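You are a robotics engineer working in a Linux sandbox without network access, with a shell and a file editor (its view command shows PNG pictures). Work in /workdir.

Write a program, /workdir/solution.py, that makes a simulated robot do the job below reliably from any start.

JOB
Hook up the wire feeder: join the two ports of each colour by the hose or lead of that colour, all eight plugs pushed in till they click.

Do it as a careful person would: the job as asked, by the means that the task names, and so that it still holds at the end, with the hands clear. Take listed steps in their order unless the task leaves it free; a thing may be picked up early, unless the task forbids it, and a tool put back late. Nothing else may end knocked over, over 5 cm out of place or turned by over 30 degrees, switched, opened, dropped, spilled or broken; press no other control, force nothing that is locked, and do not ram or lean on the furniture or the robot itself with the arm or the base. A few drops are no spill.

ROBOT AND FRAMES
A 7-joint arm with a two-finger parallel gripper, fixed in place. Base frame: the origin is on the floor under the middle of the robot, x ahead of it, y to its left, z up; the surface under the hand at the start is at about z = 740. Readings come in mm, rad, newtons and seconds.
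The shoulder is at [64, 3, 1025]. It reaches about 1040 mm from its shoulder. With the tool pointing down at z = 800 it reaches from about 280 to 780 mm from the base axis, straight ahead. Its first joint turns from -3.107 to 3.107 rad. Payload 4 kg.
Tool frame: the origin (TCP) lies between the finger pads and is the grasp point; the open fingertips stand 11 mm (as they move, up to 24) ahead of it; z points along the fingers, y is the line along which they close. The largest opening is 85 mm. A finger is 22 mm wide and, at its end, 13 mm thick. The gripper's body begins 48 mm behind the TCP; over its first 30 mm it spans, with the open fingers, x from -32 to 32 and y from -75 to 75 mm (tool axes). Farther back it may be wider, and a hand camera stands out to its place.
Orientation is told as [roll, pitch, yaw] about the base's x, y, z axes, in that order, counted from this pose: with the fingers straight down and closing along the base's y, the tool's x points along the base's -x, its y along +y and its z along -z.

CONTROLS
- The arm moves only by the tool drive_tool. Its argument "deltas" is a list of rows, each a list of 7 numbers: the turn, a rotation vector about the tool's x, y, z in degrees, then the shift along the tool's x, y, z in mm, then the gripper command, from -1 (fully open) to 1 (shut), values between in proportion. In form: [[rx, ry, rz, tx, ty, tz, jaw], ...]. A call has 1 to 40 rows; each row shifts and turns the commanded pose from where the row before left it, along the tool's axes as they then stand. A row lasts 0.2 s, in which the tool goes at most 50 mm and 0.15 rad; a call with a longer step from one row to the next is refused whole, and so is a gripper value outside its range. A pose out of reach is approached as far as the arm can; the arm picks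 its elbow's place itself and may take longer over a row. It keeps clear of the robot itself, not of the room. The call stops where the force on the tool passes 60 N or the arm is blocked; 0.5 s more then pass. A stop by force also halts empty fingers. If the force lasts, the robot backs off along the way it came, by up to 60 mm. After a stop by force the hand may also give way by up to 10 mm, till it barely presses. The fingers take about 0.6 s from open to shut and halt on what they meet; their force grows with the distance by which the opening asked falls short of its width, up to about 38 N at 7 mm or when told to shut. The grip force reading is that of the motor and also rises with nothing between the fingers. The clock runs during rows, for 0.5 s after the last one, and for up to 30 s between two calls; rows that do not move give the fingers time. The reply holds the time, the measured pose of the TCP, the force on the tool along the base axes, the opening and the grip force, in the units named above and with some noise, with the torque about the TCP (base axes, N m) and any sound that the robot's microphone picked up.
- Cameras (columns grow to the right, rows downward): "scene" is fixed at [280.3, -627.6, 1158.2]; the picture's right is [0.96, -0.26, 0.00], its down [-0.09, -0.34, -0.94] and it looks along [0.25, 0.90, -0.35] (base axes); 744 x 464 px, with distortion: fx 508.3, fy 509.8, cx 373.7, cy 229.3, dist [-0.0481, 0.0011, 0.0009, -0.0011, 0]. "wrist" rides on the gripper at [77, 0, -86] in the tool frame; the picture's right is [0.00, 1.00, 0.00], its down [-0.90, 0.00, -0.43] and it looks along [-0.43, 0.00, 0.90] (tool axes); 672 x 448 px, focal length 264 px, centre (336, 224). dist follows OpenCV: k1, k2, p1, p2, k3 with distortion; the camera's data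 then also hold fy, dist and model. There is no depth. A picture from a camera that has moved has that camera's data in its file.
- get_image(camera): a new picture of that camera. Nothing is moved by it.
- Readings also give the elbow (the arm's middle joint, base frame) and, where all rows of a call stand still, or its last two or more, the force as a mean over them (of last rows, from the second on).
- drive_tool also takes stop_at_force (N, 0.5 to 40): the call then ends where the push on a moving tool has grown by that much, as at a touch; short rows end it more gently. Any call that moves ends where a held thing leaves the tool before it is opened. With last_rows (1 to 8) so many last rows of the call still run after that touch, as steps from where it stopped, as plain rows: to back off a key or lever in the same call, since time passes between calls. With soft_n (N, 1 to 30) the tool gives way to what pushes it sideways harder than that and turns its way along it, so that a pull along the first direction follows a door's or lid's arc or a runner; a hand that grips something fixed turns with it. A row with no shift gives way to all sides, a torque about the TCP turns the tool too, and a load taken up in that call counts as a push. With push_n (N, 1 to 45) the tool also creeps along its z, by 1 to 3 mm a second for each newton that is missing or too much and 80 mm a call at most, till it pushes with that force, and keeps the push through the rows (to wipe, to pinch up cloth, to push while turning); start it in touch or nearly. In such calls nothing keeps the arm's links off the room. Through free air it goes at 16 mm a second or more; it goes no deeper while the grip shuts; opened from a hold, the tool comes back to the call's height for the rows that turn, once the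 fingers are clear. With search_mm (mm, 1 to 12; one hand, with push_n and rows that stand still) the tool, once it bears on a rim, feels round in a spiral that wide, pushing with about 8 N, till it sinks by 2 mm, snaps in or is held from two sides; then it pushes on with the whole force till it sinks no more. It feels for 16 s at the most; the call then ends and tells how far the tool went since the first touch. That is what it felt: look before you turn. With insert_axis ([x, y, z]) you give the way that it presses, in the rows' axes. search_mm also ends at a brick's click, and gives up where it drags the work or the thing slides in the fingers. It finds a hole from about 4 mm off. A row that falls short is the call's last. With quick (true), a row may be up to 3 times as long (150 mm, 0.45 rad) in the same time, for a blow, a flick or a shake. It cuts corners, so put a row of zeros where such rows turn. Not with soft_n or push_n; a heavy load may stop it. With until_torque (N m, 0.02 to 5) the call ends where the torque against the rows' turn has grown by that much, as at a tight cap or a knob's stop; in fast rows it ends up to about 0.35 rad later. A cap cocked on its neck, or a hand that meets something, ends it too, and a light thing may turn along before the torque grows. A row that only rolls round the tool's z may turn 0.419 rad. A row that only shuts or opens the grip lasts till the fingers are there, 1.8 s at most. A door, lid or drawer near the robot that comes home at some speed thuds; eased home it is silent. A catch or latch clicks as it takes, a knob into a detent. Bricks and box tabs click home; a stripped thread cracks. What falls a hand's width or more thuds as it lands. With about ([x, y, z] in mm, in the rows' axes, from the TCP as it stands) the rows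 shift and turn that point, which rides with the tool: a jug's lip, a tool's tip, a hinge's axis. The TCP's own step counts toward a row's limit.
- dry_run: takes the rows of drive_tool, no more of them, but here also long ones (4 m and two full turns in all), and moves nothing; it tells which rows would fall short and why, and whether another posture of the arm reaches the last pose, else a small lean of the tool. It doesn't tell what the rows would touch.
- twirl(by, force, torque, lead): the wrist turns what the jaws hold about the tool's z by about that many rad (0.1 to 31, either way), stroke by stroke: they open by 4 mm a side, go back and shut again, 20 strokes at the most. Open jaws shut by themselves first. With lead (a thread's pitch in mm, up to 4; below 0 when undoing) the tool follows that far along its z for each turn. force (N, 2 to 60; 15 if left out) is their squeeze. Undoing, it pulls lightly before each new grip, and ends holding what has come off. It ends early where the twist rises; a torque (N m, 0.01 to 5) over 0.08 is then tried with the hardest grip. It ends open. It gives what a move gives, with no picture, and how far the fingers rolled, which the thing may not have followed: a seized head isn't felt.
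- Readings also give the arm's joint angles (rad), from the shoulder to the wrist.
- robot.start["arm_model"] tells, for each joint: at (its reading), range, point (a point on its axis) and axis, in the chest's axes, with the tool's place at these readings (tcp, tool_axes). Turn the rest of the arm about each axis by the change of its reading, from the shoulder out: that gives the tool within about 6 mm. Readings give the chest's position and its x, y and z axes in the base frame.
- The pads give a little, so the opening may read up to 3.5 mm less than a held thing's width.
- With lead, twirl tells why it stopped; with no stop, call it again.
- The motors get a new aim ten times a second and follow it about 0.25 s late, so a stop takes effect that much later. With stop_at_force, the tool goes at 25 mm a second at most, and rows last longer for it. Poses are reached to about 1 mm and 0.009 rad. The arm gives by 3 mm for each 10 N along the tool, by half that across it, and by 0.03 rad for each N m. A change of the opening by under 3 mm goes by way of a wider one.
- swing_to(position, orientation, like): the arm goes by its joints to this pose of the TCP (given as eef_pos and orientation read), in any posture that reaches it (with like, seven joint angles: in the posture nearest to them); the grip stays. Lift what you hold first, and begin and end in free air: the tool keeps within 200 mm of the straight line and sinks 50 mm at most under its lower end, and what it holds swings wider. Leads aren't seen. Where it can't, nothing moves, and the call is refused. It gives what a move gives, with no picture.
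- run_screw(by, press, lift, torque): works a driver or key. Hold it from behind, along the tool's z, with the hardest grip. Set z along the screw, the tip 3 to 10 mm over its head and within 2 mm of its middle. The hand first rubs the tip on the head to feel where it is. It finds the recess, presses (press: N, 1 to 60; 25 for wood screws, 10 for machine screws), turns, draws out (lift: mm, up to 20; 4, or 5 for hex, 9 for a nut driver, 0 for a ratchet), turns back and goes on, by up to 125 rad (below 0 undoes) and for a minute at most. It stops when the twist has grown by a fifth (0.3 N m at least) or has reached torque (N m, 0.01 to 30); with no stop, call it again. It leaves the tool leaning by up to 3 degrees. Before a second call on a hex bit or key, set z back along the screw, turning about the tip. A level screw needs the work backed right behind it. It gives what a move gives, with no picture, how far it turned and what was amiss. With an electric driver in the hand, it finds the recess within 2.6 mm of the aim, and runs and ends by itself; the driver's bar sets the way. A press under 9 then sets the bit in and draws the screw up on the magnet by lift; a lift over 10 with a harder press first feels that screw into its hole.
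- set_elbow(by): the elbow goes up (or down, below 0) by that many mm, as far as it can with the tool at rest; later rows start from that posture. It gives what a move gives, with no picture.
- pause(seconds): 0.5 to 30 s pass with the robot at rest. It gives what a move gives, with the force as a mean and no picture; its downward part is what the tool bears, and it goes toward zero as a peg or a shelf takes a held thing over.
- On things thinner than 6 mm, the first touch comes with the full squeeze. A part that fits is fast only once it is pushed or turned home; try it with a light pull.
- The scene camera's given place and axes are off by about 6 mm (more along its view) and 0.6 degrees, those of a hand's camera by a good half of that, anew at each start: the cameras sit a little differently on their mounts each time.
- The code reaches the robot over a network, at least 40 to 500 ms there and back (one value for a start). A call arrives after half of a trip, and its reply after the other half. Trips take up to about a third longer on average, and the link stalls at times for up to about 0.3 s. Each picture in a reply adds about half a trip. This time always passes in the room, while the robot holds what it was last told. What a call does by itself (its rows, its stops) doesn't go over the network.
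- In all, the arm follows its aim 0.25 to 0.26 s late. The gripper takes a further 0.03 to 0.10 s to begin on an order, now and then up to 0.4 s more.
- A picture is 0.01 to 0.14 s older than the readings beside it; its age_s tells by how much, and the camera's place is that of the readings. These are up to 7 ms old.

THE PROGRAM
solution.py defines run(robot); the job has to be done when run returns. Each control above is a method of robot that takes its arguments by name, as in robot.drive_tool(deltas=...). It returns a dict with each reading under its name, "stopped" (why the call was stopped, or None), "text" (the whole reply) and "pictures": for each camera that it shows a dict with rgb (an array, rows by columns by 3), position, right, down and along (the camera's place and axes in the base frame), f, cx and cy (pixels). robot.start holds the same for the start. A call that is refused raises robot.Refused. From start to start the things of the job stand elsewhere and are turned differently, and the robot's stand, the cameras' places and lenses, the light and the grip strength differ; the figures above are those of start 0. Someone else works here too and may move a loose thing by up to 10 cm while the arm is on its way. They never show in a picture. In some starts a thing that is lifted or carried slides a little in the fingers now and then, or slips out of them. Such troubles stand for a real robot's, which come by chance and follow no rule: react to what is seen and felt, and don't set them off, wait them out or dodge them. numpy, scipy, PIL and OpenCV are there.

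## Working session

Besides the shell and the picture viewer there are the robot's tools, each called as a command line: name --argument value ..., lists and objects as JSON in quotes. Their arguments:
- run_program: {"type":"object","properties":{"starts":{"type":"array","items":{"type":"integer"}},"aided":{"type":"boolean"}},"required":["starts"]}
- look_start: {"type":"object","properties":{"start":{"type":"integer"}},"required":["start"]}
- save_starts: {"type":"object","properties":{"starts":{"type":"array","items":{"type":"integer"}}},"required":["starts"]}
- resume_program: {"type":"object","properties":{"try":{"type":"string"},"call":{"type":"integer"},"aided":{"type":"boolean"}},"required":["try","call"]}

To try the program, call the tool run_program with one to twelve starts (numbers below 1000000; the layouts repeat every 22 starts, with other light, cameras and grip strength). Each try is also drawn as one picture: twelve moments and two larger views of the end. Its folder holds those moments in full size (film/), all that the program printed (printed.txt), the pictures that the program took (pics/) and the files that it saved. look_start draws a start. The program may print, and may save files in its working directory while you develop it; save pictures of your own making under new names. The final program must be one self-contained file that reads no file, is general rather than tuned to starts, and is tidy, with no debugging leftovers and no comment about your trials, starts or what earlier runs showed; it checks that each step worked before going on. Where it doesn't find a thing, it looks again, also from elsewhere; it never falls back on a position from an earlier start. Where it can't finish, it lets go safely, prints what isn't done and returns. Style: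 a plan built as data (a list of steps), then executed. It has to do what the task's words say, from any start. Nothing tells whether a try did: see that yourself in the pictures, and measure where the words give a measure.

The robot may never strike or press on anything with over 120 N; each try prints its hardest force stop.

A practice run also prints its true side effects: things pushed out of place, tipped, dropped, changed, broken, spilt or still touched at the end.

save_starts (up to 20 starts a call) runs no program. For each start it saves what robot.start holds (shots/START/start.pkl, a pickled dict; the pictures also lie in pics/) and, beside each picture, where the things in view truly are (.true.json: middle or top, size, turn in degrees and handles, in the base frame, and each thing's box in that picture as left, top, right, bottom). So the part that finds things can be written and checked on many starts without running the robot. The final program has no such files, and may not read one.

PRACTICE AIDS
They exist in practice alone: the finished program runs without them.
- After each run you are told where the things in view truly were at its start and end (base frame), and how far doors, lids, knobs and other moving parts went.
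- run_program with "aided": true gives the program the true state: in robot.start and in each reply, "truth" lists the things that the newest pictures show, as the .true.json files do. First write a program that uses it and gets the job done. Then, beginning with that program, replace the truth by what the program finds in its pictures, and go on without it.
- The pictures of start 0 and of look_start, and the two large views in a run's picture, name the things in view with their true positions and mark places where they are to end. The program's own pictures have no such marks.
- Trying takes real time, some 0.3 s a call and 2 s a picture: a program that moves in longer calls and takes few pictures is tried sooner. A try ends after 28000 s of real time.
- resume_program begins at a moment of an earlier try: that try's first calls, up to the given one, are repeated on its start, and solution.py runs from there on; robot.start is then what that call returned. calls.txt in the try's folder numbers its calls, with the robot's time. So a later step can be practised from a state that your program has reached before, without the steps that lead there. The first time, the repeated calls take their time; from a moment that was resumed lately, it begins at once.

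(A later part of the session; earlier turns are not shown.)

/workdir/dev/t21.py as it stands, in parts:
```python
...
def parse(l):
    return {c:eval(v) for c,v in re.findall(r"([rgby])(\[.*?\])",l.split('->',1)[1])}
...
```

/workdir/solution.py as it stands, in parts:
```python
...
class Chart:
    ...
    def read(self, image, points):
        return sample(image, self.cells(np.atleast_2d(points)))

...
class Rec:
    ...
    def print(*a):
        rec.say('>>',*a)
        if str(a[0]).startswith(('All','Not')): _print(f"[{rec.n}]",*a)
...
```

run_program --starts '[398,400,401,403,405,407,410,411,413,415,416,417]'

```text
start 398: the program ran to its end; ended at 864 s after 380 calls; force stops 0; side effects: none; picture: runs/040_start398/film.png
truly, at the start (base frame, mm): red water hose middle [593.0, 437.0, 744.0]; red hose plug middle [575.0, 599.0, 749.0], turned 8.0 degrees; red hose plug middle [620.0, 277.0, 749.0], turned -172.0 degrees; blue water hose middle [502.0, 466.0, 744.0]; blue hose plug middle [488.0, 659.0, 749.0], turned 9.0 degrees; blue hose plug middle [547.0, 278.0, 749.0], turned -171.0 degrees; green gas hose middle [628.0, -33.0, 744.0]; green hose plug middle [625.0, 129.0, 749.0], turned 3.0 degrees; green hose plug middle [639.0, -195.0, 749.0], turned -178.0 degrees; yellow control lead middle [430.0, -35.0, 744.0]; yellow plug middle [461.0, 155.0, 749.0], turned -5.0 degrees; yellow plug middle [430.0, -229.0, 749.0], turned 175.0 degrees
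truly, at the end (base frame, mm): red water hose middle [547.0, 326.0, 773.0]; red hose plug middle [637.0, 365.0, 780.0], turned -90.0 degrees; red hose plug middle [637.0, 287.0, 779.0], turned -91.0 degrees; blue water hose middle [541.0, 327.0, 766.0]; blue hose plug middle [637.0, 425.0, 780.0], turned -90.0 degrees; blue hose plug middle [637.0, 229.0, 780.0], turned -90.0 degrees; green gas hose middle [547.0, 79.0, 768.0]; green hose plug middle [637.0, 113.0, 780.0], turned -90.0 degrees; green hose plug middle [637.0, 40.0, 780.0], turned -90.0 degrees; yellow control lead middle [542.0, 67.0, 770.0]; yellow plug middle [637.0, 171.0, 780.0], turned -90.0 degrees; yellow plug middle [637.0, -40.0, 780.0], turned -90.0 degrees
[380] All eight plugs are in.

start 400: the program ran to its end; ended at 706 s after 356 calls; force stops 0; side effects: none; picture: runs/040_start400/film.png
truly, at the start (base frame, mm): red water hose middle [553.0, 362.0, 744.0]; red hose plug middle [540.0, 524.0, 749.0], turned 6.0 degrees; red hose plug middle [576.0, 201.0, 749.0], turned -174.0 degrees; blue water hose middle [473.0, 448.0, 744.0]; blue hose plug middle [465.0, 641.0, 749.0], turned 7.0 degrees; blue hose plug middle [513.0, 259.0, 749.0], turned -173.0 degrees; green gas hose middle [498.0, 108.0, 744.0]; green hose plug middle [454.0, 265.0, 749.0], turned 17.0 degrees; green hose plug middle [550.0, -46.0, 749.0], turned -163.0 degrees; yellow control lead middle [498.0, -62.0, 744.0]; yellow plug middle [469.0, 129.0, 749.0], turned 14.0 degrees; yellow plug middle [559.0, -246.0, 749.0], turned -167.0 degrees
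truly, at the end (base frame, mm): red water hose middle [547.0, 324.0, 771.0]; red hose plug middle [638.0, 365.0, 780.0], turned -90.0 degrees; red hose plug middle [638.0, 287.0, 780.0], turned -90.0 degrees; blue water hose middle [541.0, 327.0, 767.0]; blue hose plug middle [638.0, 425.0, 780.0], turned -90.0 degrees; blue hose plug middle [637.0, 229.0, 780.0], turned -91.0 degrees; green gas hose middle [547.0, 79.0, 768.0]; green hose plug middle [637.0, 113.0, 780.0], turned -90.0 degrees; green hose plug middle [637.0, 40.0, 780.0], turned -90.0 degrees; yellow control lead middle [542.0, 65.0, 771.0]; yellow plug middle [637.0, 170.0, 780.0], turned -89.0 degrees; yellow plug middle [637.0, -40.0, 780.0], turned -91.0 degrees
[356] All eight plugs are in.

start 401: the program ran to its end; ended at 630 s after 302 calls; force stops 0; side effects: none; picture: runs/040_start401/film.png
truly, at the start (base frame, mm): red water hose middle [579.0, 393.0, 744.0]; red hose plug middle [597.0, 554.0, 749.0], turned -4.0 degrees; red hose plug middle [571.0, 230.0, 749.0], turned 176.0 degrees; blue water hose middle [424.0, 337.0, 744.0]; blue hose plug middle [478.0, 522.0, 749.0], turned -11.0 degrees; blue hose plug middle [402.0, 145.0, 749.0], turned 169.0 degrees; green gas hose middle [600.0, -13.0, 744.0]; green hose plug middle [583.0, 149.0, 749.0], turned 8.0 degrees; green hose plug middle [626.0, -173.0, 749.0], turned -172.0 degrees; yellow control lead middle [449.0, 35.0, 744.0]; yellow plug middle [514.0, 217.0, 749.0], turned -15.0 degrees; yellow plug middle [416.0, -155.0, 749.0], turned 165.0 degrees
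truly, at the end (base frame, mm): red water hose middle [547.0, 325.0, 771.0]; red hose plug middle [637.0, 365.0, 780.0], turned -90.0 degrees; red hose plug middle [637.0, 287.0, 780.0], turned -90.0 degrees; blue water hose middle [541.0, 327.0, 766.0]; blue hose plug middle [637.0, 425.0, 780.0], turned -90.0 degrees; blue hose plug middle [637.0, 229.0, 780.0], turned -91.0 degrees; green gas hose middle [546.0, 79.0, 770.0]; green hose plug middle [637.0, 113.0, 780.0], turned -90.0 degrees; green hose plug middle [637.0, 40.0, 780.0], turned -90.0 degrees; yellow control lead middle [543.0, 65.0, 767.0]; yellow plug middle [637.0, 171.0, 780.0], turned -90.0 degrees; yellow plug middle [637.0, -40.0, 780.0], turned -90.0 degrees
[302] All eight plugs are in.

start 403: the program ran to its end; ended at 689 s after 335 calls; force stops 0; side effects: none; picture: runs/040_start403/film.png
truly, at the start (base frame, mm): red water hose middle [572.0, 444.0, 744.0]; red hose plug middle [617.0, 600.0, 749.0], turned -14.0 degrees; red hose plug middle [536.0, 285.0, 749.0], turned 166.0 degrees; blue water hose middle [404.0, 374.0, 744.0]; blue hose plug middle [436.0, 565.0, 749.0], turned -5.0 degrees; blue hose plug middle [405.0, 181.0, 749.0], turned 175.0 degrees; green gas hose middle [537.0, -53.0, 744.0]; green hose plug middle [564.0, 107.0, 749.0], turned -8.0 degrees; green hose plug middle [519.0, -215.0, 749.0], turned 172.0 degrees; yellow control lead middle [430.0, -37.0, 744.0]; yellow plug middle [485.0, 148.0, 749.0], turned -12.0 degrees; yellow plug middle [406.0, -229.0, 749.0], turned 168.0 degrees
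truly, at the end (base frame, mm): red water hose middle [497.0, 324.0, 771.0]; red hose plug middle [588.0, 365.0, 780.0], turned -90.0 degrees; red hose plug middle [588.0, 287.0, 780.0], turned -90.0 degrees; blue water hose middle [491.0, 328.0, 767.0]; blue hose plug middle [588.0, 425.0, 780.0], turned -90.0 degrees; blue hose plug middle [587.0, 229.0, 780.0], turned -91.0 degrees; green gas hose middle [497.0, 78.0, 768.0]; green hose plug middle [588.0, 113.0, 780.0], turned -90.0 degrees; green hose plug middle [587.0, 40.0, 780.0], turned -90.0 degrees; yellow control lead middle [492.0, 65.0, 770.0]; yellow plug middle [587.0, 170.0, 780.0], turned -89.0 degrees; yellow plug middle [587.0, -40.0, 780.0], turned -91.0 degrees
[335] All eight plugs are in.

start 405: the program ran to its end; ended at 728 s after 318 calls; force stops 0; side effects: none; picture: runs/040_start405/film.png
truly, at the start (base frame, mm): red water hose middle [577.0, 449.0, 744.0]; red hose plug middle [574.0, 612.0, 749.0], turned 3.0 degrees; red hose plug middle [589.0, 287.0, 749.0], turned -177.0 degrees; blue water hose middle [474.0, 436.0, 744.0]; blue hose plug middle [435.0, 625.0, 749.0], turned 17.0 degrees; blue hose plug middle [544.0, 256.0, 749.0], turned -164.0 degrees; green gas hose middle [620.0, -65.0, 744.0]; green hose plug middle [608.0, 97.0, 749.0], turned 6.0 degrees; green hose plug middle [641.0, -226.0, 749.0], turned -174.0 degrees; yellow control lead middle [472.0, 80.0, 744.0]; yellow plug middle [436.0, 270.0, 749.0], turned 16.0 degrees; yellow plug middle [539.0, -101.0, 749.0], turned -164.0 degrees
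truly, at the end (base frame, mm): red water hose middle [547.0, 324.0, 771.0]; red hose plug middle [637.0, 365.0, 780.0], turned -90.0 degrees; red hose plug middle [638.0, 287.0, 780.0], turned -90.0 degrees; blue water hose middle [541.0, 327.0, 766.0]; blue hose plug middle [638.0, 425.0, 780.0], turned -90.0 degrees; blue hose plug middle [638.0, 229.0, 780.0], turned -90.0 degrees; green gas hose middle [547.0, 73.0, 767.0]; green hose plug middle [637.0, 113.0, 780.0], turned -90.0 degrees; green hose plug middle [637.0, 39.0, 780.0], turned -89.0 degrees; yellow control lead middle [542.0, 66.0, 770.0]; yellow plug middle [637.0, 170.0, 780.0], turned -89.0 degrees; yellow plug middle [637.0, -40.0, 780.0], turned -91.0 degrees
[318] All eight plugs are in.

start 407: the program ran to its end; ended at 714 s after 331 calls; force stops 0; side effects: none; picture: runs/040_start407/film.png
truly, at the start (base frame, mm): red water hose middle [641.0, 456.0, 744.0]; red hose plug middle [688.0, 612.0, 749.0], turned -15.0 degrees; red hose plug middle [603.0, 298.0, 749.0], turned 165.0 degrees; blue water hose middle [432.0, 348.0, 744.0]; blue hose plug middle [498.0, 529.0, 749.0], turned -15.0 degrees; blue hose plug middle [396.0, 158.0, 749.0], turned 165.0 degrees; green gas hose middle [602.0, 3.0, 744.0]; green hose plug middle [581.0, 164.0, 749.0], turned 9.0 degrees; green hose plug middle [632.0, -157.0, 749.0], turned -171.0 degrees; yellow control lead middle [467.0, 78.0, 744.0]; yellow plug middle [464.0, 271.0, 749.0], turned 6.0 degrees; yellow plug middle [502.0, -112.0, 749.0], turned -174.0 degrees
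truly, at the end (base frame, mm): red water hose middle [547.0, 325.0, 772.0]; red hose plug middle [637.0, 365.0, 780.0], turned -90.0 degrees; red hose plug middle [637.0, 287.0, 780.0], turned -90.0 degrees; blue water hose middle [541.0, 326.0, 767.0]; blue hose plug middle [637.0, 425.0, 780.0], turned -90.0 degrees; blue hose plug middle [637.0, 229.0, 780.0], turned -90.0 degrees; green gas hose middle [552.0, 95.0, 770.0]; green hose plug middle [637.0, 113.0, 780.0], turned -90.0 degrees; green hose plug middle [637.0, 40.0, 780.0], turned -90.0 degrees; yellow control lead middle [543.0, 75.0, 769.0]; yellow plug middle [637.0, 171.0, 780.0], turned -90.0 degrees; yellow plug middle [637.0, -39.0, 780.0], turned -92.0 degrees
[331] All eight plugs are in.

start 410: the program ran to its end; ended at 726 s after 350 calls; force stops 0; side effects: none; picture: runs/040_start410/film.png
truly, at the start (base frame, mm): red water hose middle [585.0, 373.0, 744.0]; red hose plug middle [611.0, 534.0, 749.0], turned -7.0 degrees; red hose plug middle [570.0, 212.0, 749.0], turned 173.0 degrees; blue water hose middle [474.0, 468.0, 744.0]; blue hose plug middle [502.0, 659.0, 749.0], turned -4.0 degrees; blue hose plug middle [477.0, 275.0, 749.0], turned 176.0 degrees; green gas hose middle [527.0, 1.0, 744.0]; green hose plug middle [470.0, 153.0, 749.0], turned 22.0 degrees; green hose plug middle [592.0, -148.0, 749.0], turned -158.0 degrees; yellow control lead middle [601.0, -63.0, 744.0]; yellow plug middle [626.0, 128.0, 749.0], turned -3.0 degrees; yellow plug middle [608.0, -256.0, 749.0], turned 177.0 degrees
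truly, at the end (base frame, mm): red water hose middle [547.0, 325.0, 771.0]; red hose plug middle [637.0, 365.0, 780.0], turned -90.0 degrees; red hose plug middle [637.0, 287.0, 780.0], turned -90.0 degrees; blue water hose middle [541.0, 327.0, 768.0]; blue hose plug middle [637.0, 425.0, 780.0], turned -90.0 degrees; blue hose plug middle [637.0, 229.0, 780.0], turned -91.0 degrees; green gas hose middle [546.0, 80.0, 771.0]; green hose plug middle [637.0, 113.0, 780.0], turned -90.0 degrees; green hose plug middle [637.0, 40.0, 780.0], turned -90.0 degrees; yellow control lead middle [542.0, 71.0, 767.0]; yellow plug middle [637.0, 171.0, 780.0], turned -90.0 degrees; yellow plug middle [637.0, -39.0, 780.0], turned -92.0 degrees
[350] All eight plugs are in.

start 411: the program ran to its end; ended at 664 s after 346 calls; force stops 0; side effects: none; picture: runs/040_start411/film.png
truly, at the start (base frame, mm): red water hose middle [602.0, 356.0, 744.0]; red hose plug middle [596.0, 518.0, 749.0], turned 4.0 degrees; red hose plug middle [618.0, 194.0, 749.0], turned -176.0 degrees; blue water hose middle [457.0, 348.0, 744.0]; blue hose plug middle [476.0, 541.0, 749.0], turned -1.0 degrees; blue hose plug middle [471.0, 156.0, 749.0], turned 179.0 degrees; green gas hose middle [597.0, -48.0, 744.0]; green hose plug middle [619.0, 113.0, 749.0], turned -6.0 degrees; green hose plug middle [583.0, -210.0, 749.0], turned 174.0 degrees; yellow control lead middle [514.0, 24.0, 744.0]; yellow plug middle [549.0, 214.0, 749.0], turned -5.0 degrees; yellow plug middle [512.0, -169.0, 749.0], turned 174.0 degrees
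truly, at the end (base frame, mm): red water hose middle [547.0, 326.0, 771.0]; red hose plug middle [638.0, 365.0, 780.0], turned -90.0 degrees; red hose plug middle [638.0, 287.0, 780.0], turned -90.0 degrees; blue water hose middle [541.0, 327.0, 767.0]; blue hose plug middle [638.0, 425.0, 780.0], turned -90.0 degrees; blue hose plug middle [637.0, 229.0, 780.0], turned -91.0 degrees; green gas hose middle [547.0, 79.0, 767.0]; green hose plug middle [638.0, 113.0, 780.0], turned -90.0 degrees; green hose plug middle [638.0, 40.0, 780.0], turned -90.0 degrees; yellow control lead middle [542.0, 65.0, 770.0]; yellow plug middle [638.0, 171.0, 780.0], turned -89.0 degrees; yellow plug middle [637.0, -40.0, 780.0], turned -90.0 degrees
[346] All eight plugs are in.

start 413: the program ran to its end; ended at 788 s after 338 calls; force stops 0; side effects: none; picture: runs/040_start413/film.png
truly, at the start (base frame, mm): red water hose middle [341.0, 478.0, 744.0]; red hose plug middle [237.0, 602.0, 749.0], turned 42.0 degrees; red hose plug middle [453.0, 359.0, 749.0], turned -138.0 degrees; blue water hose middle [286.0, 417.0, 744.0]; blue hose plug middle [180.0, 578.0, 749.0], turned 38.0 degrees; blue hose plug middle [418.0, 275.0, 749.0], turned -142.0 degrees; green gas hose middle [511.0, 127.0, 744.0]; green hose plug middle [378.0, 219.0, 749.0], turned 57.0 degrees; green hose plug middle [650.0, 42.0, 749.0], turned -123.0 degrees; yellow control lead middle [673.0, 65.0, 744.0]; yellow plug middle [517.0, 178.0, 749.0], turned 59.0 degrees; yellow plug middle [846.0, -21.0, 749.0], turned -121.0 degrees
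truly, at the end (base frame, mm): red water hose middle [370.0, 333.0, 773.0]; red hose plug middle [405.0, 426.0, 780.0], turned -45.0 degrees; red hose plug middle [460.0, 371.0, 780.0], turned -45.0 degrees; blue water hose middle [363.0, 331.0, 767.0]; blue hose plug middle [362.0, 468.0, 780.0], turned -45.0 degrees; blue hose plug middle [500.0, 330.0, 780.0], turned -46.0 degrees; green gas hose middle [543.0, 160.0, 767.0]; green hose plug middle [583.0, 248.0, 780.0], turned -45.0 degrees; green hose plug middle [635.0, 196.0, 780.0], turned -45.0 degrees; yellow control lead middle [548.0, 148.0, 770.0]; yellow plug middle [542.0, 289.0, 780.0], turned -45.0 degrees; yellow plug middle [690.0, 140.0, 780.0], turned -47.0 degrees
[338] All eight plugs are in.

start 415: the program ran to its end; ended at 734 s after 340 calls; force stops 0; side effects: none; picture: runs/040_start415/film.png
truly, at the start (base frame, mm): red water hose middle [334.0, 397.0, 744.0]; red hose plug middle [219.0, 512.0, 749.0], turned 46.0 degrees; red hose plug middle [455.0, 289.0, 749.0], turned -134.0 degrees; blue water hose middle [395.0, 101.0, 744.0]; blue hose plug middle [289.0, 263.0, 749.0], turned 42.0 degrees; blue hose plug middle [512.0, -55.0, 749.0], turned -150.0 degrees; green gas hose middle [451.0, 125.0, 744.0]; green hose plug middle [357.0, 257.0, 749.0], turned 35.0 degrees; green hose plug middle [561.0, 6.0, 749.0], turned -138.0 degrees; yellow control lead middle [633.0, 74.0, 744.0]; yellow plug middle [504.0, 219.0, 749.0], turned 46.0 degrees; yellow plug middle [783.0, -47.0, 749.0], turned -134.0 degrees
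truly, at the end (base frame, mm): red water hose middle [369.0, 333.0, 771.0]; red hose plug middle [405.0, 426.0, 780.0], turned -45.0 degrees; red hose plug middle [460.0, 370.0, 780.0], turned -44.0 degrees; blue water hose middle [364.0, 330.0, 766.0]; blue hose plug middle [362.0, 468.0, 780.0], turned -45.0 degrees; blue hose plug middle [501.0, 330.0, 780.0], turned -45.0 degrees; green gas hose middle [543.0, 160.0, 772.0]; green hose plug middle [583.0, 248.0, 780.0], turned -45.0 degrees; green hose plug middle [635.0, 196.0, 780.0], turned -45.0 degrees; yellow control lead middle [550.0, 148.0, 767.0]; yellow plug middle [542.0, 289.0, 780.0], turned -45.0 degrees; yellow plug middle [691.0, 140.0, 780.0], turned -46.0 degrees
[340] All eight plugs are in.

start 416: the program ran to its end; ended at 555 s after 279 calls; force stops 0; side effects: none; picture: runs/040_start416/film.png
truly, at the start (base frame, mm): red water hose middle [436.0, 331.0, 744.0]; red hose plug middle [474.0, 489.0, 749.0], turned -12.0 degrees; red hose plug middle [407.0, 171.0, 749.0], turned 168.0 degrees; blue water hose middle [543.0, 443.0, 744.0]; blue hose plug middle [584.0, 632.0, 749.0], turned -7.0 degrees; blue hose plug middle [534.0, 250.0, 749.0], turned 173.0 degrees; green gas hose middle [464.0, 111.0, 744.0]; green hose plug middle [439.0, 271.0, 749.0], turned 11.0 degrees; green hose plug middle [499.0, -48.0, 749.0], turned -169.0 degrees; yellow control lead middle [521.0, 54.0, 744.0]; yellow plug middle [487.0, 244.0, 749.0], turned 15.0 degrees; yellow plug middle [587.0, -128.0, 749.0], turned -165.0 degrees
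truly, at the end (base frame, mm): red water hose middle [497.0, 376.0, 772.0]; red hose plug middle [588.0, 415.0, 780.0], turned -90.0 degrees; red hose plug middle [588.0, 337.0, 780.0], turned -90.0 degrees; blue water hose middle [491.0, 376.0, 766.0]; blue hose plug middle [588.0, 475.0, 780.0], turned -90.0 degrees; blue hose plug middle [588.0, 279.0, 780.0], turned -90.0 degrees; green gas hose middle [497.0, 128.0, 767.0]; green hose plug middle [587.0, 163.0, 780.0], turned -90.0 degrees; green hose plug middle [588.0, 90.0, 780.0], turned -90.0 degrees; yellow control lead middle [493.0, 116.0, 770.0]; yellow plug middle [588.0, 221.0, 780.0], turned -90.0 degrees; yellow plug middle [587.0, 10.0, 780.0], turned -90.0 degrees
[279] All eight plugs are in.

start 417: the program ran to its end; ended at 864 s after 371 calls; force stops 0; side effects: none; picture: runs/040_start417/film.png
truly, at the start (base frame, mm): red water hose middle [358.0, 461.0, 744.0]; red hose plug middle [278.0, 602.0, 749.0], turned 31.0 degrees; red hose plug middle [446.0, 324.0, 749.0], turned -149.0 degrees; blue water hose middle [273.0, 317.0, 744.0]; blue hose plug middle [146.0, 462.0, 749.0], turned 46.0 degrees; blue hose plug middle [423.0, 195.0, 749.0], turned -134.0 degrees; green gas hose middle [633.0, 147.0, 744.0]; green hose plug middle [506.0, 249.0, 749.0], turned 53.0 degrees; green hose plug middle [765.0, 52.0, 749.0], turned -127.0 degrees; yellow control lead middle [566.0, 2.0, 744.0]; yellow plug middle [411.0, 118.0, 749.0], turned 58.0 degrees; yellow plug middle [737.0, -87.0, 749.0], turned -122.0 degrees
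truly, at the end (base frame, mm): red water hose middle [367.0, 336.0, 772.0]; red hose plug middle [404.0, 426.0, 780.0], turned -46.0 degrees; red hose plug middle [460.0, 371.0, 780.0], turned -45.0 degrees; blue water hose middle [363.0, 331.0, 767.0]; blue hose plug middle [362.0, 468.0, 780.0], turned -45.0 degrees; blue hose plug middle [501.0, 330.0, 780.0], turned -46.0 degrees; green gas hose middle [542.0, 160.0, 768.0]; green hose plug middle [583.0, 248.0, 780.0], turned -46.0 degrees; green hose plug middle [635.0, 196.0, 780.0], turned -44.0 degrees; yellow control lead middle [550.0, 146.0, 771.0]; yellow plug middle [542.0, 288.0, 780.0], turned -44.0 degrees; yellow plug middle [691.0, 140.0, 780.0], turned -45.0 degrees
[371] All eight plugs are in.
```

```bash
cd /workdir && dev/ov.sh 040 6; ./build.sh final; python3 -m pyflakes solution.py 2>&1 | head; python3 - <<'E'
import ast,re,collections
s=open('solution.py').read(); t=ast.parse(s)
names=[n.name for n in ast.walk(t) if isinstance(n,(ast.FunctionDef,ast.ClassDef))]+[x.id for n in t.body if isinstance(n,ast.Assign) for x in n.targets if isinstance(x,ast.Name)]
print('unused:',[n for n in names if len(re.findall(r'\b'+n+r'\b',s))<2])
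print(len(s.splitlines()),'lines; max',max(map(len,s.splitlines())))
print([l for l in s.splitlines() if re.search(r'open\(|truth|start \d|trial|debug|pickle|sleep',l)])
E
sed -n 76,152p src/30_panel.py; sed -n 50,76p src/20_view.py
```

```text
040_start398 in=11 shift=3 rake=0 snap=8 regrip=1 reseat=0 thud=0 proud=-0.4 -0.5 -0.2 -0.6 0.3 0.9 0.1 0.3 
      [123 306s] >> connect: the hand or the lead has snagged
      [137 331s] >> connect: the red plug does not lie as it was charted
      [230 527s] >> connect: something is under the fingers beside the blue plug
040_start400 in=8 shift=4 rake=0 snap=8 regrip=1 reseat=0 thud=0 proud=-0.3 -0.1 -0.2 -0.1 0.6 0.3 0.5 0.5 
040_start401 in=8 shift=2 rake=0 snap=8 regrip=2 reseat=0 thud=0 proud=-0.3 -0.4 -0.2 -0.2 0.3 0.1 0.0 0.2 
040_start403 in=8 shift=3 rake=0 snap=8 regrip=2 reseat=0 thud=0 proud=0.2 0.4 -0.0 0.1 0.5 0.2 -0.2 -0.2 
040_start405 in=8 shift=3 rake=0 snap=8 regrip=2 reseat=0 thud=0 proud=-0.5 0.6 -0.1 -0.3 0.0 -0.1 0.1 0.0 
      [85 208s] >> connect: the hand or the lead has snagged
040_start407 in=8 shift=3 rake=0 snap=8 regrip=1 reseat=0 thud=0 proud=-0.1 0.2 -0.2 -0.7 -0.2 -0.3 0.1 -0.1 
040_start410 in=8 shift=4 rake=0 snap=8 regrip=1 reseat=0 thud=0 proud=0.2 0.0 -0.3 -0.5 0.2 -0.2 0.0 -0.3 
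040_start411 in=8 shift=3 rake=1 snap=8 regrip=0 reseat=0 thud=0 proud=-0.3 -0.4 0.1 -0.5 -0.0 -0.2 0.6 0.8 
040_start413 in=8 shift=4 rake=0 snap=8 regrip=1 reseat=0 thud=0 proud=-0.4 -0.2 -0.0 -0.2 0.8 0.6 0.4 0.5 
040_start415 in=9 shift=4 rake=0 snap=8 regrip=0 reseat=0 thud=0 proud=0.2 0.4 -0.4 -0.6 0.2 0.3 0.3 0.5 
      [251 550s] >> connect: the yellow plug does not lie as it was charted
040_start416 in=8 shift=1 rake=0 snap=8 regrip=1 reseat=0 thud=0 proud=-0.1 -0.1 -0.2 0.0 0.2 -0.3 -0.2 -0.2 
040_start417 in=8 shift=5 rake=0 snap=8 regrip=1 reseat=0 thud=0 proud=0.3 0.4 0.5 0.0 0.2 -0.2 0.8 0.2 
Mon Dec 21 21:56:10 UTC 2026
python3.13: No module named pyflakes
unused: []
1626 lines; max 120
['        trials = grid(np.arange(-6, 6.1, 1.5), (-1.5, 0, 1.5), np.radians(np.arange(0, 360, 6)))', '            turns = np.exp(1j * trials[:, 2:])', '            centres = complex(*middle) + (trials[:, :1] + 1j * trials[:, 1:2]) * turns / CELL', '            scores = np.zeros(len(trials))', '            plug = Plug(colour, self.panel.place(s, d, self.z), self.panel.yaw + 90 + np.degrees(trials[best, 2]), 0.0)']
    return rings


def row_of(views):
    """The panel that most of the rings in these views line up on, or None."""
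    groups = []
    for ring in (ring for view in views for ring in find_rings(view)):
        for group in groups:
            if group[0].colour == ring.colour and np.linalg.norm(group[0].at - ring.at) < 25:
                group.append(ring)
                break
        else:
            groups.append([ring])
    ports = [Port(group[0].colour, np.median([ring.at for ring in group], 0)) for group in groups]
    lines = [[port for port in ports if abs((port.at - a.at) @ np.cross(unit(b.at - a.at), UP)) < 12]
             for a, b in itertools.combinations(ports, 2) if np.linalg.norm(b.at - a.at) > 100]
    ports = max(lines, key=len, default=[])
    if len(ports) < 4:
        return None
    points = np.array([port.at for port in ports])
    inward = np.cross(np.linalg.svd(points - points.mean(0))[2][0], UP)
    return Panel(yaw_of(inward * np.sign(inward @ points.mean(0))), ports)


def ring_edges(view, panel, port, reach):
    """Pixels on the outer edge of a port's ring; none unless nearly all of it is in view."""
    turns = np.linspace(0, 2 * np.pi, 40, endpoint=False)
    spokes = np.outer(np.cos(turns), panel.along) + np.outer(np.sin(turns), UP)
    pixels = view.project(port.at + RING_RADIUS * spokes)
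    tangents = np.roll(pixels, -1, 0) - np.roll(pixels, 1, 0)
    outward = tangents[:, ::-1] * [1, -1] / np.linalg.norm(tangents, axis=1)[:, None]
    outward *= np.sign(np.sum(outward * (pixels - pixels.mean(0))))
    edges, falls = find_edges(view.contrast(port.colour), pixels, outward, reach)
    good = (falls > max(8.0, 0.4 * np.median(falls))) & view.clear(edges)
    return edges[good] if good.mean() > 0.8 else edges[:0]


def calibrate(views, panel, mount, reaches):
    """Fits the ports and the camera's mount together to the rings in all views.

    Gives the panel, the mount and the remaining misfit in pixels.
    """
    for reach in reaches:
        edges = [[(view, ring_edges(view, panel, port, reach)) for view in views] for port in panel.ports]
        edges = [[(view, pixels) for view, pixels in sightings if len(pixels)] for sightings in edges]
        ports = [port for port, sightings in zip(panel.ports, edges) if sightings]
        if len(ports) < 4:
            raise Trouble("too few ports are in sight")
        panel = Panel(panel.yaw, ports)
        seen = [(view, index, pixels) for index, sightings in enumerate(filter(None, edges))
                for view, pixels in sightings]

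        def unpack(values):
            yaw, origin = panel.yaw + values[7], panel.origin + values[8] * panel.inward
            return Panel(yaw, [Port(port.colour, origin + s * heading(yaw + 90) + values[9] * UP)
                               for port, s in zip(panel.ports, values[12:])])

        def misfit(values):
            fitted = unpack(values)
            for view in views:
                view.remount(values[:7])
            parts = [values[:7] / [4, 4, 4, 0.4, 0.4, 0.4, 1.0], values[11:12]]
            for view, index, pixels in seen:
                centre = fitted.ports[index].at
                spokes = view.cast(pixels, centre, fitted.inward) - centre
                lengths = np.linalg.norm(spokes, axis=1)
                gaps = np.linalg.norm(pixels - view.project(centre + spokes * (values[10] / lengths)[:, None]), axis=1)
                parts.append(gaps * np.sign(lengths - values[10]) - values[11])
            return np.concatenate(parts)

        start = [*mount, 0, 0, panel.ports[0].at[2], RING_RADIUS, 0, *(panel.s(port.at) for port in panel.ports)]
        fit = least_squares(misfit, start, loss="soft_l1", f_scale=0.4, x_scale="jac", max_nfev=30)
        misfit(fit.x)
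        panel, mount = unpack(fit.x), fit.x[:7]
    return panel, mount, float(np.median(np.abs(fit.fun)))


    def chroma(self, colour):
        """The contrast of a colour with light and shade taken out."""
        return 250 * self.contrast(colour) / (cv2.GaussianBlur(self.rgb.sum(2, np.float32), (0, 0), 0.7) + 40)

    def contrast(self, colour):
        return cv2.GaussianBlur(self.rgb.astype(np.float32) @ np.float32(CONTRAST[colour]), (0, 0), 0.7)


def sample(image, pixels):
    return ndimage.map_coordinates(image, [pixels[..., 1], pixels[..., 0]], output=float, order=1, cval=0.0)


def find_edges(image, pixels, outward, reach):
    """For each pixel, the place within reach along its normal where the image falls most steeply.

    Gives the places and how far the image falls there (0 where there is no edge).
    """
    offsets = np.arange(-reach - 1.0, reach + 1.01, 0.5)
    profiles = sample(image, pixels[:, None] + outward[:, None] * offsets[:, None])
    fall = profiles[:, :-4] - profiles[:, 4:]
    each, best = np.arange(len(pixels)), fall.argmax(1)
    inner = np.clip(best, 1, fall.shape[1] - 2)
    before, peak, after = (fall[each, inner + shift] for shift in (-1, 0, 1))
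    fine = np.clip((before - after) / np.minimum(2 * (before - 2 * peak + after), -1e-6), -1, 1)
    return pixels + outward * (offsets[inner + 2] + 0.5 * fine)[:, None], np.where(best == inner, peak, 0.0)
```

```bash
cd /workdir && sed -i 's/\btrials\b/places/g' src/50_chart.py && grep -n '\bplaces\b' src/50_chart.py && ./build.sh final && awk 'length>120' solution.py; cp solution.py dev/final_041.py; python3 -c "
import random; random.seed(5)
L=list(range(22)); random.shuffle(L); s=[22*random.randint(100,40000)+l for l in L]; print(s[:12]); print(s[12:]); print(L)"
```

```text
85:        places = grid(np.arange(-6, 6.1, 1.5), (-1.5, 0, 1.5), np.radians(np.arange(0, 360, 6)))
89:            turns = np.exp(1j * places[:, 2:])
90:            centres = complex(*middle) + (places[:, :1] + 1j * places[:, 1:2]) * turns / CELL
91:            scores = np.zeros(len(places))
98:            plug = Plug(colour, self.panel.place(s, d, self.z), self.panel.yaw + 90 + np.degrees(places[best, 2]), 0.0)
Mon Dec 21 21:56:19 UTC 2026
[590676, 405164, 264722, 563705, 232307, 105921, 202272, 643550, 184869, 192867, 4757, 9857]
[304174, 312879, 241328, 242227, 419312, 454410, 288964, 779647, 297448, 264129]
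[20, 12, 18, 21, 9, 13, 4, 6, 3, 15, 5, 1, 2, 17, 10, 7, 14, 0, 16, 11, 8, 19]
```

run_program --starts '[590676,405164,264722,563705,232307,105921,202272,643550,184869,192867,4757,9857]'

```text
start 590676: the program ran to its end; ended at 654 s after 291 calls; force stops 0; side effects: none; picture: runs/041_start590676/film.png
truly, at the start (base frame, mm): red water hose middle [436.0, 331.0, 744.0]; red hose plug middle [474.0, 489.0, 749.0], turned -12.0 degrees; red hose plug middle [407.0, 171.0, 749.0], turned 168.0 degrees; blue water hose middle [543.0, 443.0, 744.0]; blue hose plug middle [584.0, 632.0, 749.0], turned -7.0 degrees; blue hose plug middle [534.0, 250.0, 749.0], turned 173.0 degrees; green gas hose middle [464.0, 111.0, 744.0]; green hose plug middle [439.0, 271.0, 749.0], turned 11.0 degrees; green hose plug middle [499.0, -48.0, 749.0], turned -169.0 degrees; yellow control lead middle [521.0, 54.0, 744.0]; yellow plug middle [487.0, 244.0, 749.0], turned 15.0 degrees; yellow plug middle [587.0, -128.0, 749.0], turned -165.0 degrees
truly, at the end (base frame, mm): red water hose middle [497.0, 376.0, 772.0]; red hose plug middle [588.0, 415.0, 780.0], turned -90.0 degrees; red hose plug middle [588.0, 337.0, 780.0], turned -90.0 degrees; blue water hose middle [491.0, 377.0, 766.0]; blue hose plug middle [588.0, 475.0, 780.0], turned -90.0 degrees; blue hose plug middle [588.0, 279.0, 780.0], turned -90.0 degrees; green gas hose middle [497.0, 128.0, 768.0]; green hose plug middle [588.0, 163.0, 780.0], turned -90.0 degrees; green hose plug middle [587.0, 90.0, 780.0], turned -89.0 degrees; yellow control lead middle [492.0, 115.0, 771.0]; yellow plug middle [587.0, 220.0, 780.0], turned -89.0 degrees; yellow plug middle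 [587.0, 10.0, 780.0], turned -90.0 degrees
All eight plugs are in.

start 405164: the program ran to its end; ended at 716 s after 342 calls; force stops 0; side effects: none; picture: runs/041_start405164/film.png
truly, at the start (base frame, mm): red water hose middle [584.0, 327.0, 744.0]; red hose plug middle [564.0, 488.0, 749.0], turned 9.0 degrees; red hose plug middle [614.0, 167.0, 749.0], turned -171.0 degrees; blue water hose middle [637.0, 523.0, 744.0]; blue hose plug middle [684.0, 711.0, 749.0], turned -9.0 degrees; blue hose plug middle [622.0, 331.0, 749.0], turned 171.0 degrees; green gas hose middle [453.0, 92.0, 744.0]; green hose plug middle [488.0, 251.0, 749.0], turned -11.0 degrees; green hose plug middle [426.0, -68.0, 749.0], turned 169.0 degrees; yellow control lead middle [538.0, -92.0, 744.0]; yellow plug middle [539.0, 101.0, 749.0], turned 5.0 degrees; yellow plug middle [570.0, -283.0, 749.0], turned -175.0 degrees
truly, at the end (base frame, mm): red water hose middle [547.0, 325.0, 772.0]; red hose plug middle [638.0, 365.0, 780.0], turned -90.0 degrees; red hose plug middle [637.0, 286.0, 780.0], turned -89.0 degrees; blue water hose middle [541.0, 327.0, 767.0]; blue hose plug middle [638.0, 425.0, 780.0], turned -90.0 degrees; blue hose plug middle [637.0, 229.0, 780.0], turned -91.0 degrees; green gas hose middle [546.0, 80.0, 771.0]; green hose plug middle [637.0, 113.0, 780.0], turned -91.0 degrees; green hose plug middle [637.0, 40.0, 780.0], turned -90.0 degrees; yellow control lead middle [542.0, 67.0, 766.0]; yellow plug middle [638.0, 171.0, 780.0], turned -90.0 degrees; yellow plug middle [637.0, -39.0, 780.0], turned -92.0 degrees
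All eight plugs are in.

start 264722: the program ran to its end; ended at 746 s after 351 calls; force stops 0; side effects: none; picture: runs/041_start264722/film.png
truly, at the start (base frame, mm): red water hose middle [627.0, 449.0, 744.0]; red hose plug middle [666.0, 607.0, 749.0], turned -12.0 degrees; red hose plug middle [597.0, 290.0, 749.0], turned 168.0 degrees; blue water hose middle [511.0, 471.0, 744.0]; blue hose plug middle [521.0, 664.0, 749.0], turned 2.0 degrees; blue hose plug middle [533.0, 279.0, 749.0], turned -178.0 degrees; green gas hose middle [575.0, -6.0, 744.0]; green hose plug middle [571.0, 157.0, 749.0], turned 3.0 degrees; green hose plug middle [588.0, -168.0, 749.0], turned -177.0 degrees; yellow control lead middle [444.0, -7.0, 744.0]; yellow plug middle [502.0, 177.0, 749.0], turned -13.0 degrees; yellow plug middle [418.0, -198.0, 749.0], turned 167.0 degrees
truly, at the end (base frame, mm): red water hose middle [547.0, 324.0, 771.0]; red hose plug middle [638.0, 365.0, 780.0], turned -90.0 degrees; red hose plug middle [637.0, 287.0, 780.0], turned -90.0 degrees; blue water hose middle [541.0, 327.0, 766.0]; blue hose plug middle [638.0, 425.0, 780.0], turned -90.0 degrees; blue hose plug middle [637.0, 229.0, 780.0], turned -91.0 degrees; green gas hose middle [547.0, 78.0, 768.0]; green hose plug middle [637.0, 113.0, 780.0], turned -91.0 degrees; green hose plug middle [637.0, 40.0, 780.0], turned -90.0 degrees; yellow control lead middle [542.0, 65.0, 771.0]; yellow plug middle [637.0, 170.0, 780.0], turned -89.0 degrees; yellow plug middle [637.0, -40.0, 780.0], turned -91.0 degrees
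All eight plugs are in.

start 563705: the program ran to its end; ended at 741 s after 355 calls; force stops 0; side effects: none; picture: runs/041_start563705/film.png
truly, at the start (base frame, mm): red water hose middle [358.0, 461.0, 744.0]; red hose plug middle [278.0, 602.0, 749.0], turned 31.0 degrees; red hose plug middle [446.0, 324.0, 749.0], turned -149.0 degrees; blue water hose middle [273.0, 317.0, 744.0]; blue hose plug middle [146.0, 462.0, 749.0], turned 46.0 degrees; blue hose plug middle [423.0, 195.0, 749.0], turned -134.0 degrees; green gas hose middle [633.0, 147.0, 744.0]; green hose plug middle [506.0, 249.0, 749.0], turned 53.0 degrees; green hose plug middle [765.0, 52.0, 749.0], turned -127.0 degrees; yellow control lead middle [566.0, 2.0, 744.0]; yellow plug middle [411.0, 118.0, 749.0], turned 58.0 degrees; yellow plug middle [737.0, -86.0, 749.0], turned -122.0 degrees
truly, at the end (base frame, mm): red water hose middle [368.0, 335.0, 771.0]; red hose plug middle [405.0, 426.0, 780.0], turned -45.0 degrees; red hose plug middle [460.0, 371.0, 780.0], turned -45.0 degrees; blue water hose middle [363.0, 331.0, 766.0]; blue hose plug middle [362.0, 468.0, 779.0], turned -45.0 degrees; blue hose plug middle [501.0, 330.0, 780.0], turned -46.0 degrees; green gas hose middle [542.0, 160.0, 768.0]; green hose plug middle [583.0, 248.0, 780.0], turned -45.0 degrees; green hose plug middle [635.0, 196.0, 780.0], turned -45.0 degrees; yellow control lead middle [550.0, 147.0, 770.0]; yellow plug middle [542.0, 289.0, 780.0], turned -44.0 degrees; yellow plug middle [691.0, 140.0, 780.0], turned -45.0 degrees
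All eight plugs are in.

start 232307: the program ran to its end; ended at 958 s after 410 calls; force stops 0; side effects: none; picture: runs/041_start232307/film.png
truly, at the start (base frame, mm): red water hose middle [577.0, 449.0, 744.0]; red hose plug middle [574.0, 612.0, 749.0], turned 3.0 degrees; red hose plug middle [589.0, 287.0, 749.0], turned -177.0 degrees; blue water hose middle [474.0, 436.0, 744.0]; blue hose plug middle [435.0, 625.0, 749.0], turned 17.0 degrees; blue hose plug middle [544.0, 256.0, 749.0], turned -163.0 degrees; green gas hose middle [620.0, -65.0, 744.0]; green hose plug middle [608.0, 97.0, 749.0], turned 6.0 degrees; green hose plug middle [641.0, -226.0, 749.0], turned -174.0 degrees; yellow control lead middle [472.0, 80.0, 744.0]; yellow plug middle [436.0, 270.0, 749.0], turned 16.0 degrees; yellow plug middle [540.0, -101.0, 749.0], turned -164.0 degrees
truly, at the end (base frame, mm): red water hose middle [546.0, 327.0, 782.0]; red hose plug middle [637.0, 365.0, 780.0], turned 90.0 degrees; red hose plug middle [637.0, 287.0, 780.0], turned 90.0 degrees; blue water hose middle [540.0, 327.0, 768.0]; blue hose plug middle [637.0, 425.0, 780.0], turned -90.0 degrees; blue hose plug middle [637.0, 230.0, 780.0], turned -91.0 degrees; green gas hose middle [547.0, 72.0, 767.0]; green hose plug middle [637.0, 113.0, 780.0], turned -90.0 degrees; green hose plug middle [637.0, 39.0, 780.0], turned -88.0 degrees; yellow control lead middle [542.0, 66.0, 770.0]; yellow plug middle [637.0, 171.0, 780.0], turned -89.0 degrees; yellow plug middle [637.0, -40.0, 780.0], turned -90.0 degrees
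All eight plugs are in.

start 105921: the program ran to its end; ended at 625 s after 307 calls; force stops 0; side effects: none; picture: runs/041_start105921/film.png
truly, at the start (base frame, mm): red water hose middle [581.0, 456.0, 744.0]; red hose plug middle [568.0, 618.0, 749.0], turned 6.0 degrees; red hose plug middle [603.0, 294.0, 749.0], turned -174.0 degrees; blue water hose middle [488.0, 470.0, 744.0]; blue hose plug middle [503.0, 662.0, 749.0], turned 0.0 degrees; blue hose plug middle [506.0, 277.0, 749.0], turned -180.0 degrees; green gas hose middle [563.0, 3.0, 744.0]; green hose plug middle [570.0, 165.0, 749.0], turned -1.0 degrees; green hose plug middle [565.0, -159.0, 749.0], turned 179.0 degrees; yellow control lead middle [493.0, -68.0, 744.0]; yellow plug middle [452.0, 121.0, 749.0], turned 17.0 degrees; yellow plug middle [564.0, -247.0, 749.0], turned -163.0 degrees
truly, at the end (base frame, mm): red water hose middle [547.0, 326.0, 772.0]; red hose plug middle [638.0, 365.0, 780.0], turned -90.0 degrees; red hose plug middle [637.0, 287.0, 780.0], turned -90.0 degrees; blue water hose middle [541.0, 326.0, 767.0]; blue hose plug middle [638.0, 425.0, 780.0], turned -89.0 degrees; blue hose plug middle [637.0, 229.0, 780.0], turned -91.0 degrees; green gas hose middle [547.0, 79.0, 768.0]; green hose plug middle [637.0, 113.0, 780.0], turned -90.0 degrees; green hose plug middle [637.0, 40.0, 780.0], turned -90.0 degrees; yellow control lead middle [542.0, 65.0, 771.0]; yellow plug middle [638.0, 171.0, 780.0], turned -89.0 degrees; yellow plug middle [637.0, -40.0, 780.0], turned -91.0 degrees
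All eight plugs are in.

start 202272: the program ran to its end; ended at 595 s after 298 calls; force stops 0; side effects: none; picture: runs/041_start202272/film.png
truly, at the start (base frame, mm): red water hose middle [553.0, 362.0, 744.0]; red hose plug middle [540.0, 524.0, 749.0], turned 6.0 degrees; red hose plug middle [576.0, 201.0, 749.0], turned -174.0 degrees; blue water hose middle [473.0, 448.0, 744.0]; blue hose plug middle [465.0, 641.0, 749.0], turned 7.0 degrees; blue hose plug middle [513.0, 259.0, 749.0], turned -173.0 degrees; green gas hose middle [498.0, 108.0, 744.0]; green hose plug middle [454.0, 265.0, 749.0], turned 17.0 degrees; green hose plug middle [550.0, -46.0, 749.0], turned -163.0 degrees; yellow control lead middle [498.0, -62.0, 744.0]; yellow plug middle [469.0, 129.0, 749.0], turned 14.0 degrees; yellow plug middle [559.0, -246.0, 749.0], turned -167.0 degrees
truly, at the end (base frame, mm): red water hose middle [547.0, 324.0, 771.0]; red hose plug middle [638.0, 365.0, 780.0], turned -90.0 degrees; red hose plug middle [638.0, 287.0, 780.0], turned -90.0 degrees; blue water hose middle [541.0, 327.0, 767.0]; blue hose plug middle [638.0, 425.0, 780.0], turned -90.0 degrees; blue hose plug middle [637.0, 229.0, 780.0], turned -91.0 degrees; green gas hose middle [547.0, 80.0, 768.0]; green hose plug middle [637.0, 113.0, 780.0], turned -91.0 degrees; green hose plug middle [637.0, 40.0, 780.0], turned -90.0 degrees; yellow control lead middle [542.0, 66.0, 771.0]; yellow plug middle [637.0, 170.0, 780.0], turned -89.0 degrees; yellow plug middle [637.0, -40.0, 780.0], turned -91.0 degrees
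All eight plugs are in.

start 643550: the program ran to its end; ended at 642 s after 301 calls; force stops 0; side effects: none; picture: runs/041_start643550/film.png
truly, at the start (base frame, mm): red water hose middle [362.0, 264.0, 744.0]; red hose plug middle [299.0, 414.0, 749.0], turned 24.0 degrees; red hose plug middle [433.0, 118.0, 749.0], turned -156.0 degrees; blue water hose middle [213.0, 324.0, 744.0]; blue hose plug middle [89.0, 473.0, 749.0], turned 45.0 degrees; blue hose plug middle [359.0, 198.0, 749.0], turned -136.0 degrees; green gas hose middle [709.0, 124.0, 744.0]; green hose plug middle [578.0, 221.0, 749.0], turned 55.0 degrees; green hose plug middle [844.0, 35.0, 749.0], turned -125.0 degrees; yellow control lead middle [614.0, 172.0, 746.0]; yellow plug middle [451.0, 278.0, 749.0], turned 62.0 degrees; yellow plug middle [792.0, 99.0, 749.0], turned -118.0 degrees
truly, at the end (base frame, mm): red water hose middle [369.0, 333.0, 771.0]; red hose plug middle [405.0, 426.0, 780.0], turned -45.0 degrees; red hose plug middle [460.0, 371.0, 780.0], turned -44.0 degrees; blue water hose middle [364.0, 330.0, 766.0]; blue hose plug middle [362.0, 468.0, 780.0], turned -45.0 degrees; blue hose plug middle [501.0, 330.0, 780.0], turned -45.0 degrees; green gas hose middle [546.0, 156.0, 774.0]; green hose plug middle [583.0, 248.0, 780.0], turned 135.0 degrees; green hose plug middle [635.0, 196.0, 780.0], turned 135.0 degrees; yellow control lead middle [553.0, 146.0, 772.0]; yellow plug middle [542.0, 289.0, 780.0], turned -44.0 degrees; yellow plug middle [691.0, 140.0, 780.0], turned -45.0 degrees
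turn_wrist_over: it found no way there; nothing moved
All eight plugs are in.

start 184869: the program ran to its end; ended at 675 s after 343 calls; force stops 0; side effects: none; picture: runs/041_start184869/film.png
truly, at the start (base frame, mm): red water hose middle [599.0, 323.0, 744.0]; red hose plug middle [589.0, 485.0, 749.0], turned 5.0 degrees; red hose plug middle [618.0, 162.0, 749.0], turned -175.0 degrees; blue water hose middle [478.0, 398.0, 744.0]; blue hose plug middle [537.0, 583.0, 749.0], turned -13.0 degrees; blue hose plug middle [451.0, 207.0, 749.0], turned 167.0 degrees; green gas hose middle [601.0, -30.0, 744.0]; green hose plug middle [571.0, 130.0, 749.0], turned 12.0 degrees; green hose plug middle [639.0, -188.0, 749.0], turned -168.0 degrees; yellow control lead middle [486.0, -81.0, 744.0]; yellow plug middle [509.0, 110.0, 749.0], turned -2.0 degrees; yellow plug middle [496.0, -274.0, 749.0], turned 178.0 degrees
truly, at the end (base frame, mm): red water hose middle [547.0, 327.0, 772.0]; red hose plug middle [637.0, 365.0, 780.0], turned -90.0 degrees; red hose plug middle [637.0, 287.0, 780.0], turned -90.0 degrees; blue water hose middle [541.0, 326.0, 767.0]; blue hose plug middle [637.0, 425.0, 780.0], turned -90.0 degrees; blue hose plug middle [637.0, 229.0, 780.0], turned -91.0 degrees; green gas hose middle [547.0, 82.0, 768.0]; green hose plug middle [637.0, 113.0, 780.0], turned -90.0 degrees; green hose plug middle [637.0, 40.0, 780.0], turned -90.0 degrees; yellow control lead middle [542.0, 67.0, 770.0]; yellow plug middle [637.0, 171.0, 780.0], turned -89.0 degrees; yellow plug middle [637.0, -39.0, 780.0], turned -91.0 degrees
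connect: something is under the fingers beside the red plug
All eight plugs are in.

start 192867: the program ran to its end; ended at 754 s after 341 calls; force stops 0; side effects: none; picture: runs/041_start192867/film.png
truly, at the start (base frame, mm): red water hose middle [602.0, 356.0, 744.0]; red hose plug middle [596.0, 519.0, 749.0], turned 4.0 degrees; red hose plug middle [618.0, 194.0, 749.0], turned -176.0 degrees; blue water hose middle [457.0, 349.0, 744.0]; blue hose plug middle [476.0, 541.0, 749.0], turned -1.0 degrees; blue hose plug middle [470.0, 156.0, 749.0], turned 179.0 degrees; green gas hose middle [597.0, -48.0, 744.0]; green hose plug middle [619.0, 113.0, 749.0], turned -6.0 degrees; green hose plug middle [583.0, -210.0, 749.0], turned 174.0 degrees; yellow control lead middle [514.0, 24.0, 744.0]; yellow plug middle [549.0, 214.0, 749.0], turned -5.0 degrees; yellow plug middle [512.0, -169.0, 749.0], turned 174.0 degrees
truly, at the end (base frame, mm): red water hose middle [547.0, 327.0, 770.0]; red hose plug middle [637.0, 365.0, 780.0], turned -90.0 degrees; red hose plug middle [637.0, 287.0, 780.0], turned -90.0 degrees; blue water hose middle [541.0, 327.0, 767.0]; blue hose plug middle [637.0, 425.0, 780.0], turned -90.0 degrees; blue hose plug middle [637.0, 230.0, 780.0], turned -91.0 degrees; green gas hose middle [547.0, 78.0, 767.0]; green hose plug middle [637.0, 113.0, 780.0], turned -90.0 degrees; green hose plug middle [637.0, 40.0, 780.0], turned -90.0 degrees; yellow control lead middle [543.0, 66.0, 770.0]; yellow plug middle [637.0, 171.0, 780.0], turned -90.0 degrees; yellow plug middle [637.0, -40.0, 780.0], turned -90.0 degrees
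All eight plugs are in.

start 4757: the program ran to its end; ended at 671 s after 319 calls; force stops 0; side effects: none; picture: runs/041_start4757/film.png
truly, at the start (base frame, mm): red water hose middle [579.0, 393.0, 744.0]; red hose plug middle [597.0, 554.0, 749.0], turned -5.0 degrees; red hose plug middle [571.0, 230.0, 749.0], turned 175.0 degrees; blue water hose middle [424.0, 337.0, 744.0]; blue hose plug middle [478.0, 522.0, 749.0], turned -11.0 degrees; blue hose plug middle [402.0, 145.0, 749.0], turned 169.0 degrees; green gas hose middle [600.0, -13.0, 744.0]; green hose plug middle [583.0, 148.0, 749.0], turned 8.0 degrees; green hose plug middle [625.0, -174.0, 749.0], turned -172.0 degrees; yellow control lead middle [449.0, 35.0, 744.0]; yellow plug middle [514.0, 217.0, 749.0], turned -15.0 degrees; yellow plug middle [416.0, -156.0, 749.0], turned 165.0 degrees
truly, at the end (base frame, mm): red water hose middle [547.0, 324.0, 770.0]; red hose plug middle [638.0, 365.0, 780.0], turned -90.0 degrees; red hose plug middle [638.0, 287.0, 780.0], turned -90.0 degrees; blue water hose middle [541.0, 327.0, 767.0]; blue hose plug middle [638.0, 425.0, 780.0], turned -90.0 degrees; blue hose plug middle [637.0, 229.0, 780.0], turned -91.0 degrees; green gas hose middle [547.0, 81.0, 767.0]; green hose plug middle [638.0, 113.0, 780.0], turned -90.0 degrees; green hose plug middle [637.0, 40.0, 780.0], turned -90.0 degrees; yellow control lead middle [542.0, 66.0, 770.0]; yellow plug middle [637.0, 171.0, 780.0], turned -90.0 degrees; yellow plug middle [637.0, -40.0, 780.0], turned -91.0 degrees
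All eight plugs are in.

start 9857: the program ran to its end; ended at 558 s after 272 calls; force stops 0; side effects: none; picture: runs/041_start9857/film.png
truly, at the start (base frame, mm): red water hose middle [508.0, 311.0, 744.0]; red hose plug middle [546.0, 469.0, 749.0], turned -12.0 degrees; red hose plug middle [481.0, 151.0, 749.0], turned 168.0 degrees; blue water hose middle [389.0, 362.0, 744.0]; blue hose plug middle [398.0, 555.0, 749.0], turned 2.0 degrees; blue hose plug middle [413.0, 171.0, 749.0], turned -178.0 degrees; green gas hose middle [593.0, -37.0, 746.0]; green hose plug middle [552.0, 121.0, 749.0], turned 19.0 degrees; green hose plug middle [640.0, -193.0, 749.0], turned -167.0 degrees; yellow control lead middle [590.0, -95.0, 744.0]; yellow plug middle [625.0, 94.0, 749.0], turned -5.0 degrees; yellow plug middle [592.0, -287.0, 749.0], turned 176.0 degrees
truly, at the end (base frame, mm): red water hose middle [547.0, 326.0, 772.0]; red hose plug middle [638.0, 365.0, 780.0], turned -90.0 degrees; red hose plug middle [638.0, 287.0, 780.0], turned -90.0 degrees; blue water hose middle [541.0, 327.0, 768.0]; blue hose plug middle [638.0, 425.0, 780.0], turned -90.0 degrees; blue hose plug middle [637.0, 229.0, 780.0], turned -91.0 degrees; green gas hose middle [546.0, 79.0, 773.0]; green hose plug middle [637.0, 113.0, 780.0], turned -90.0 degrees; green hose plug middle [637.0, 40.0, 780.0], turned -90.0 degrees; yellow control lead middle [543.0, 65.0, 767.0]; yellow plug middle [638.0, 171.0, 780.0], turned -90.0 degrees; yellow plug middle [637.0, -40.0, 780.0], turned -90.0 degrees
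All eight plugs are in.
```

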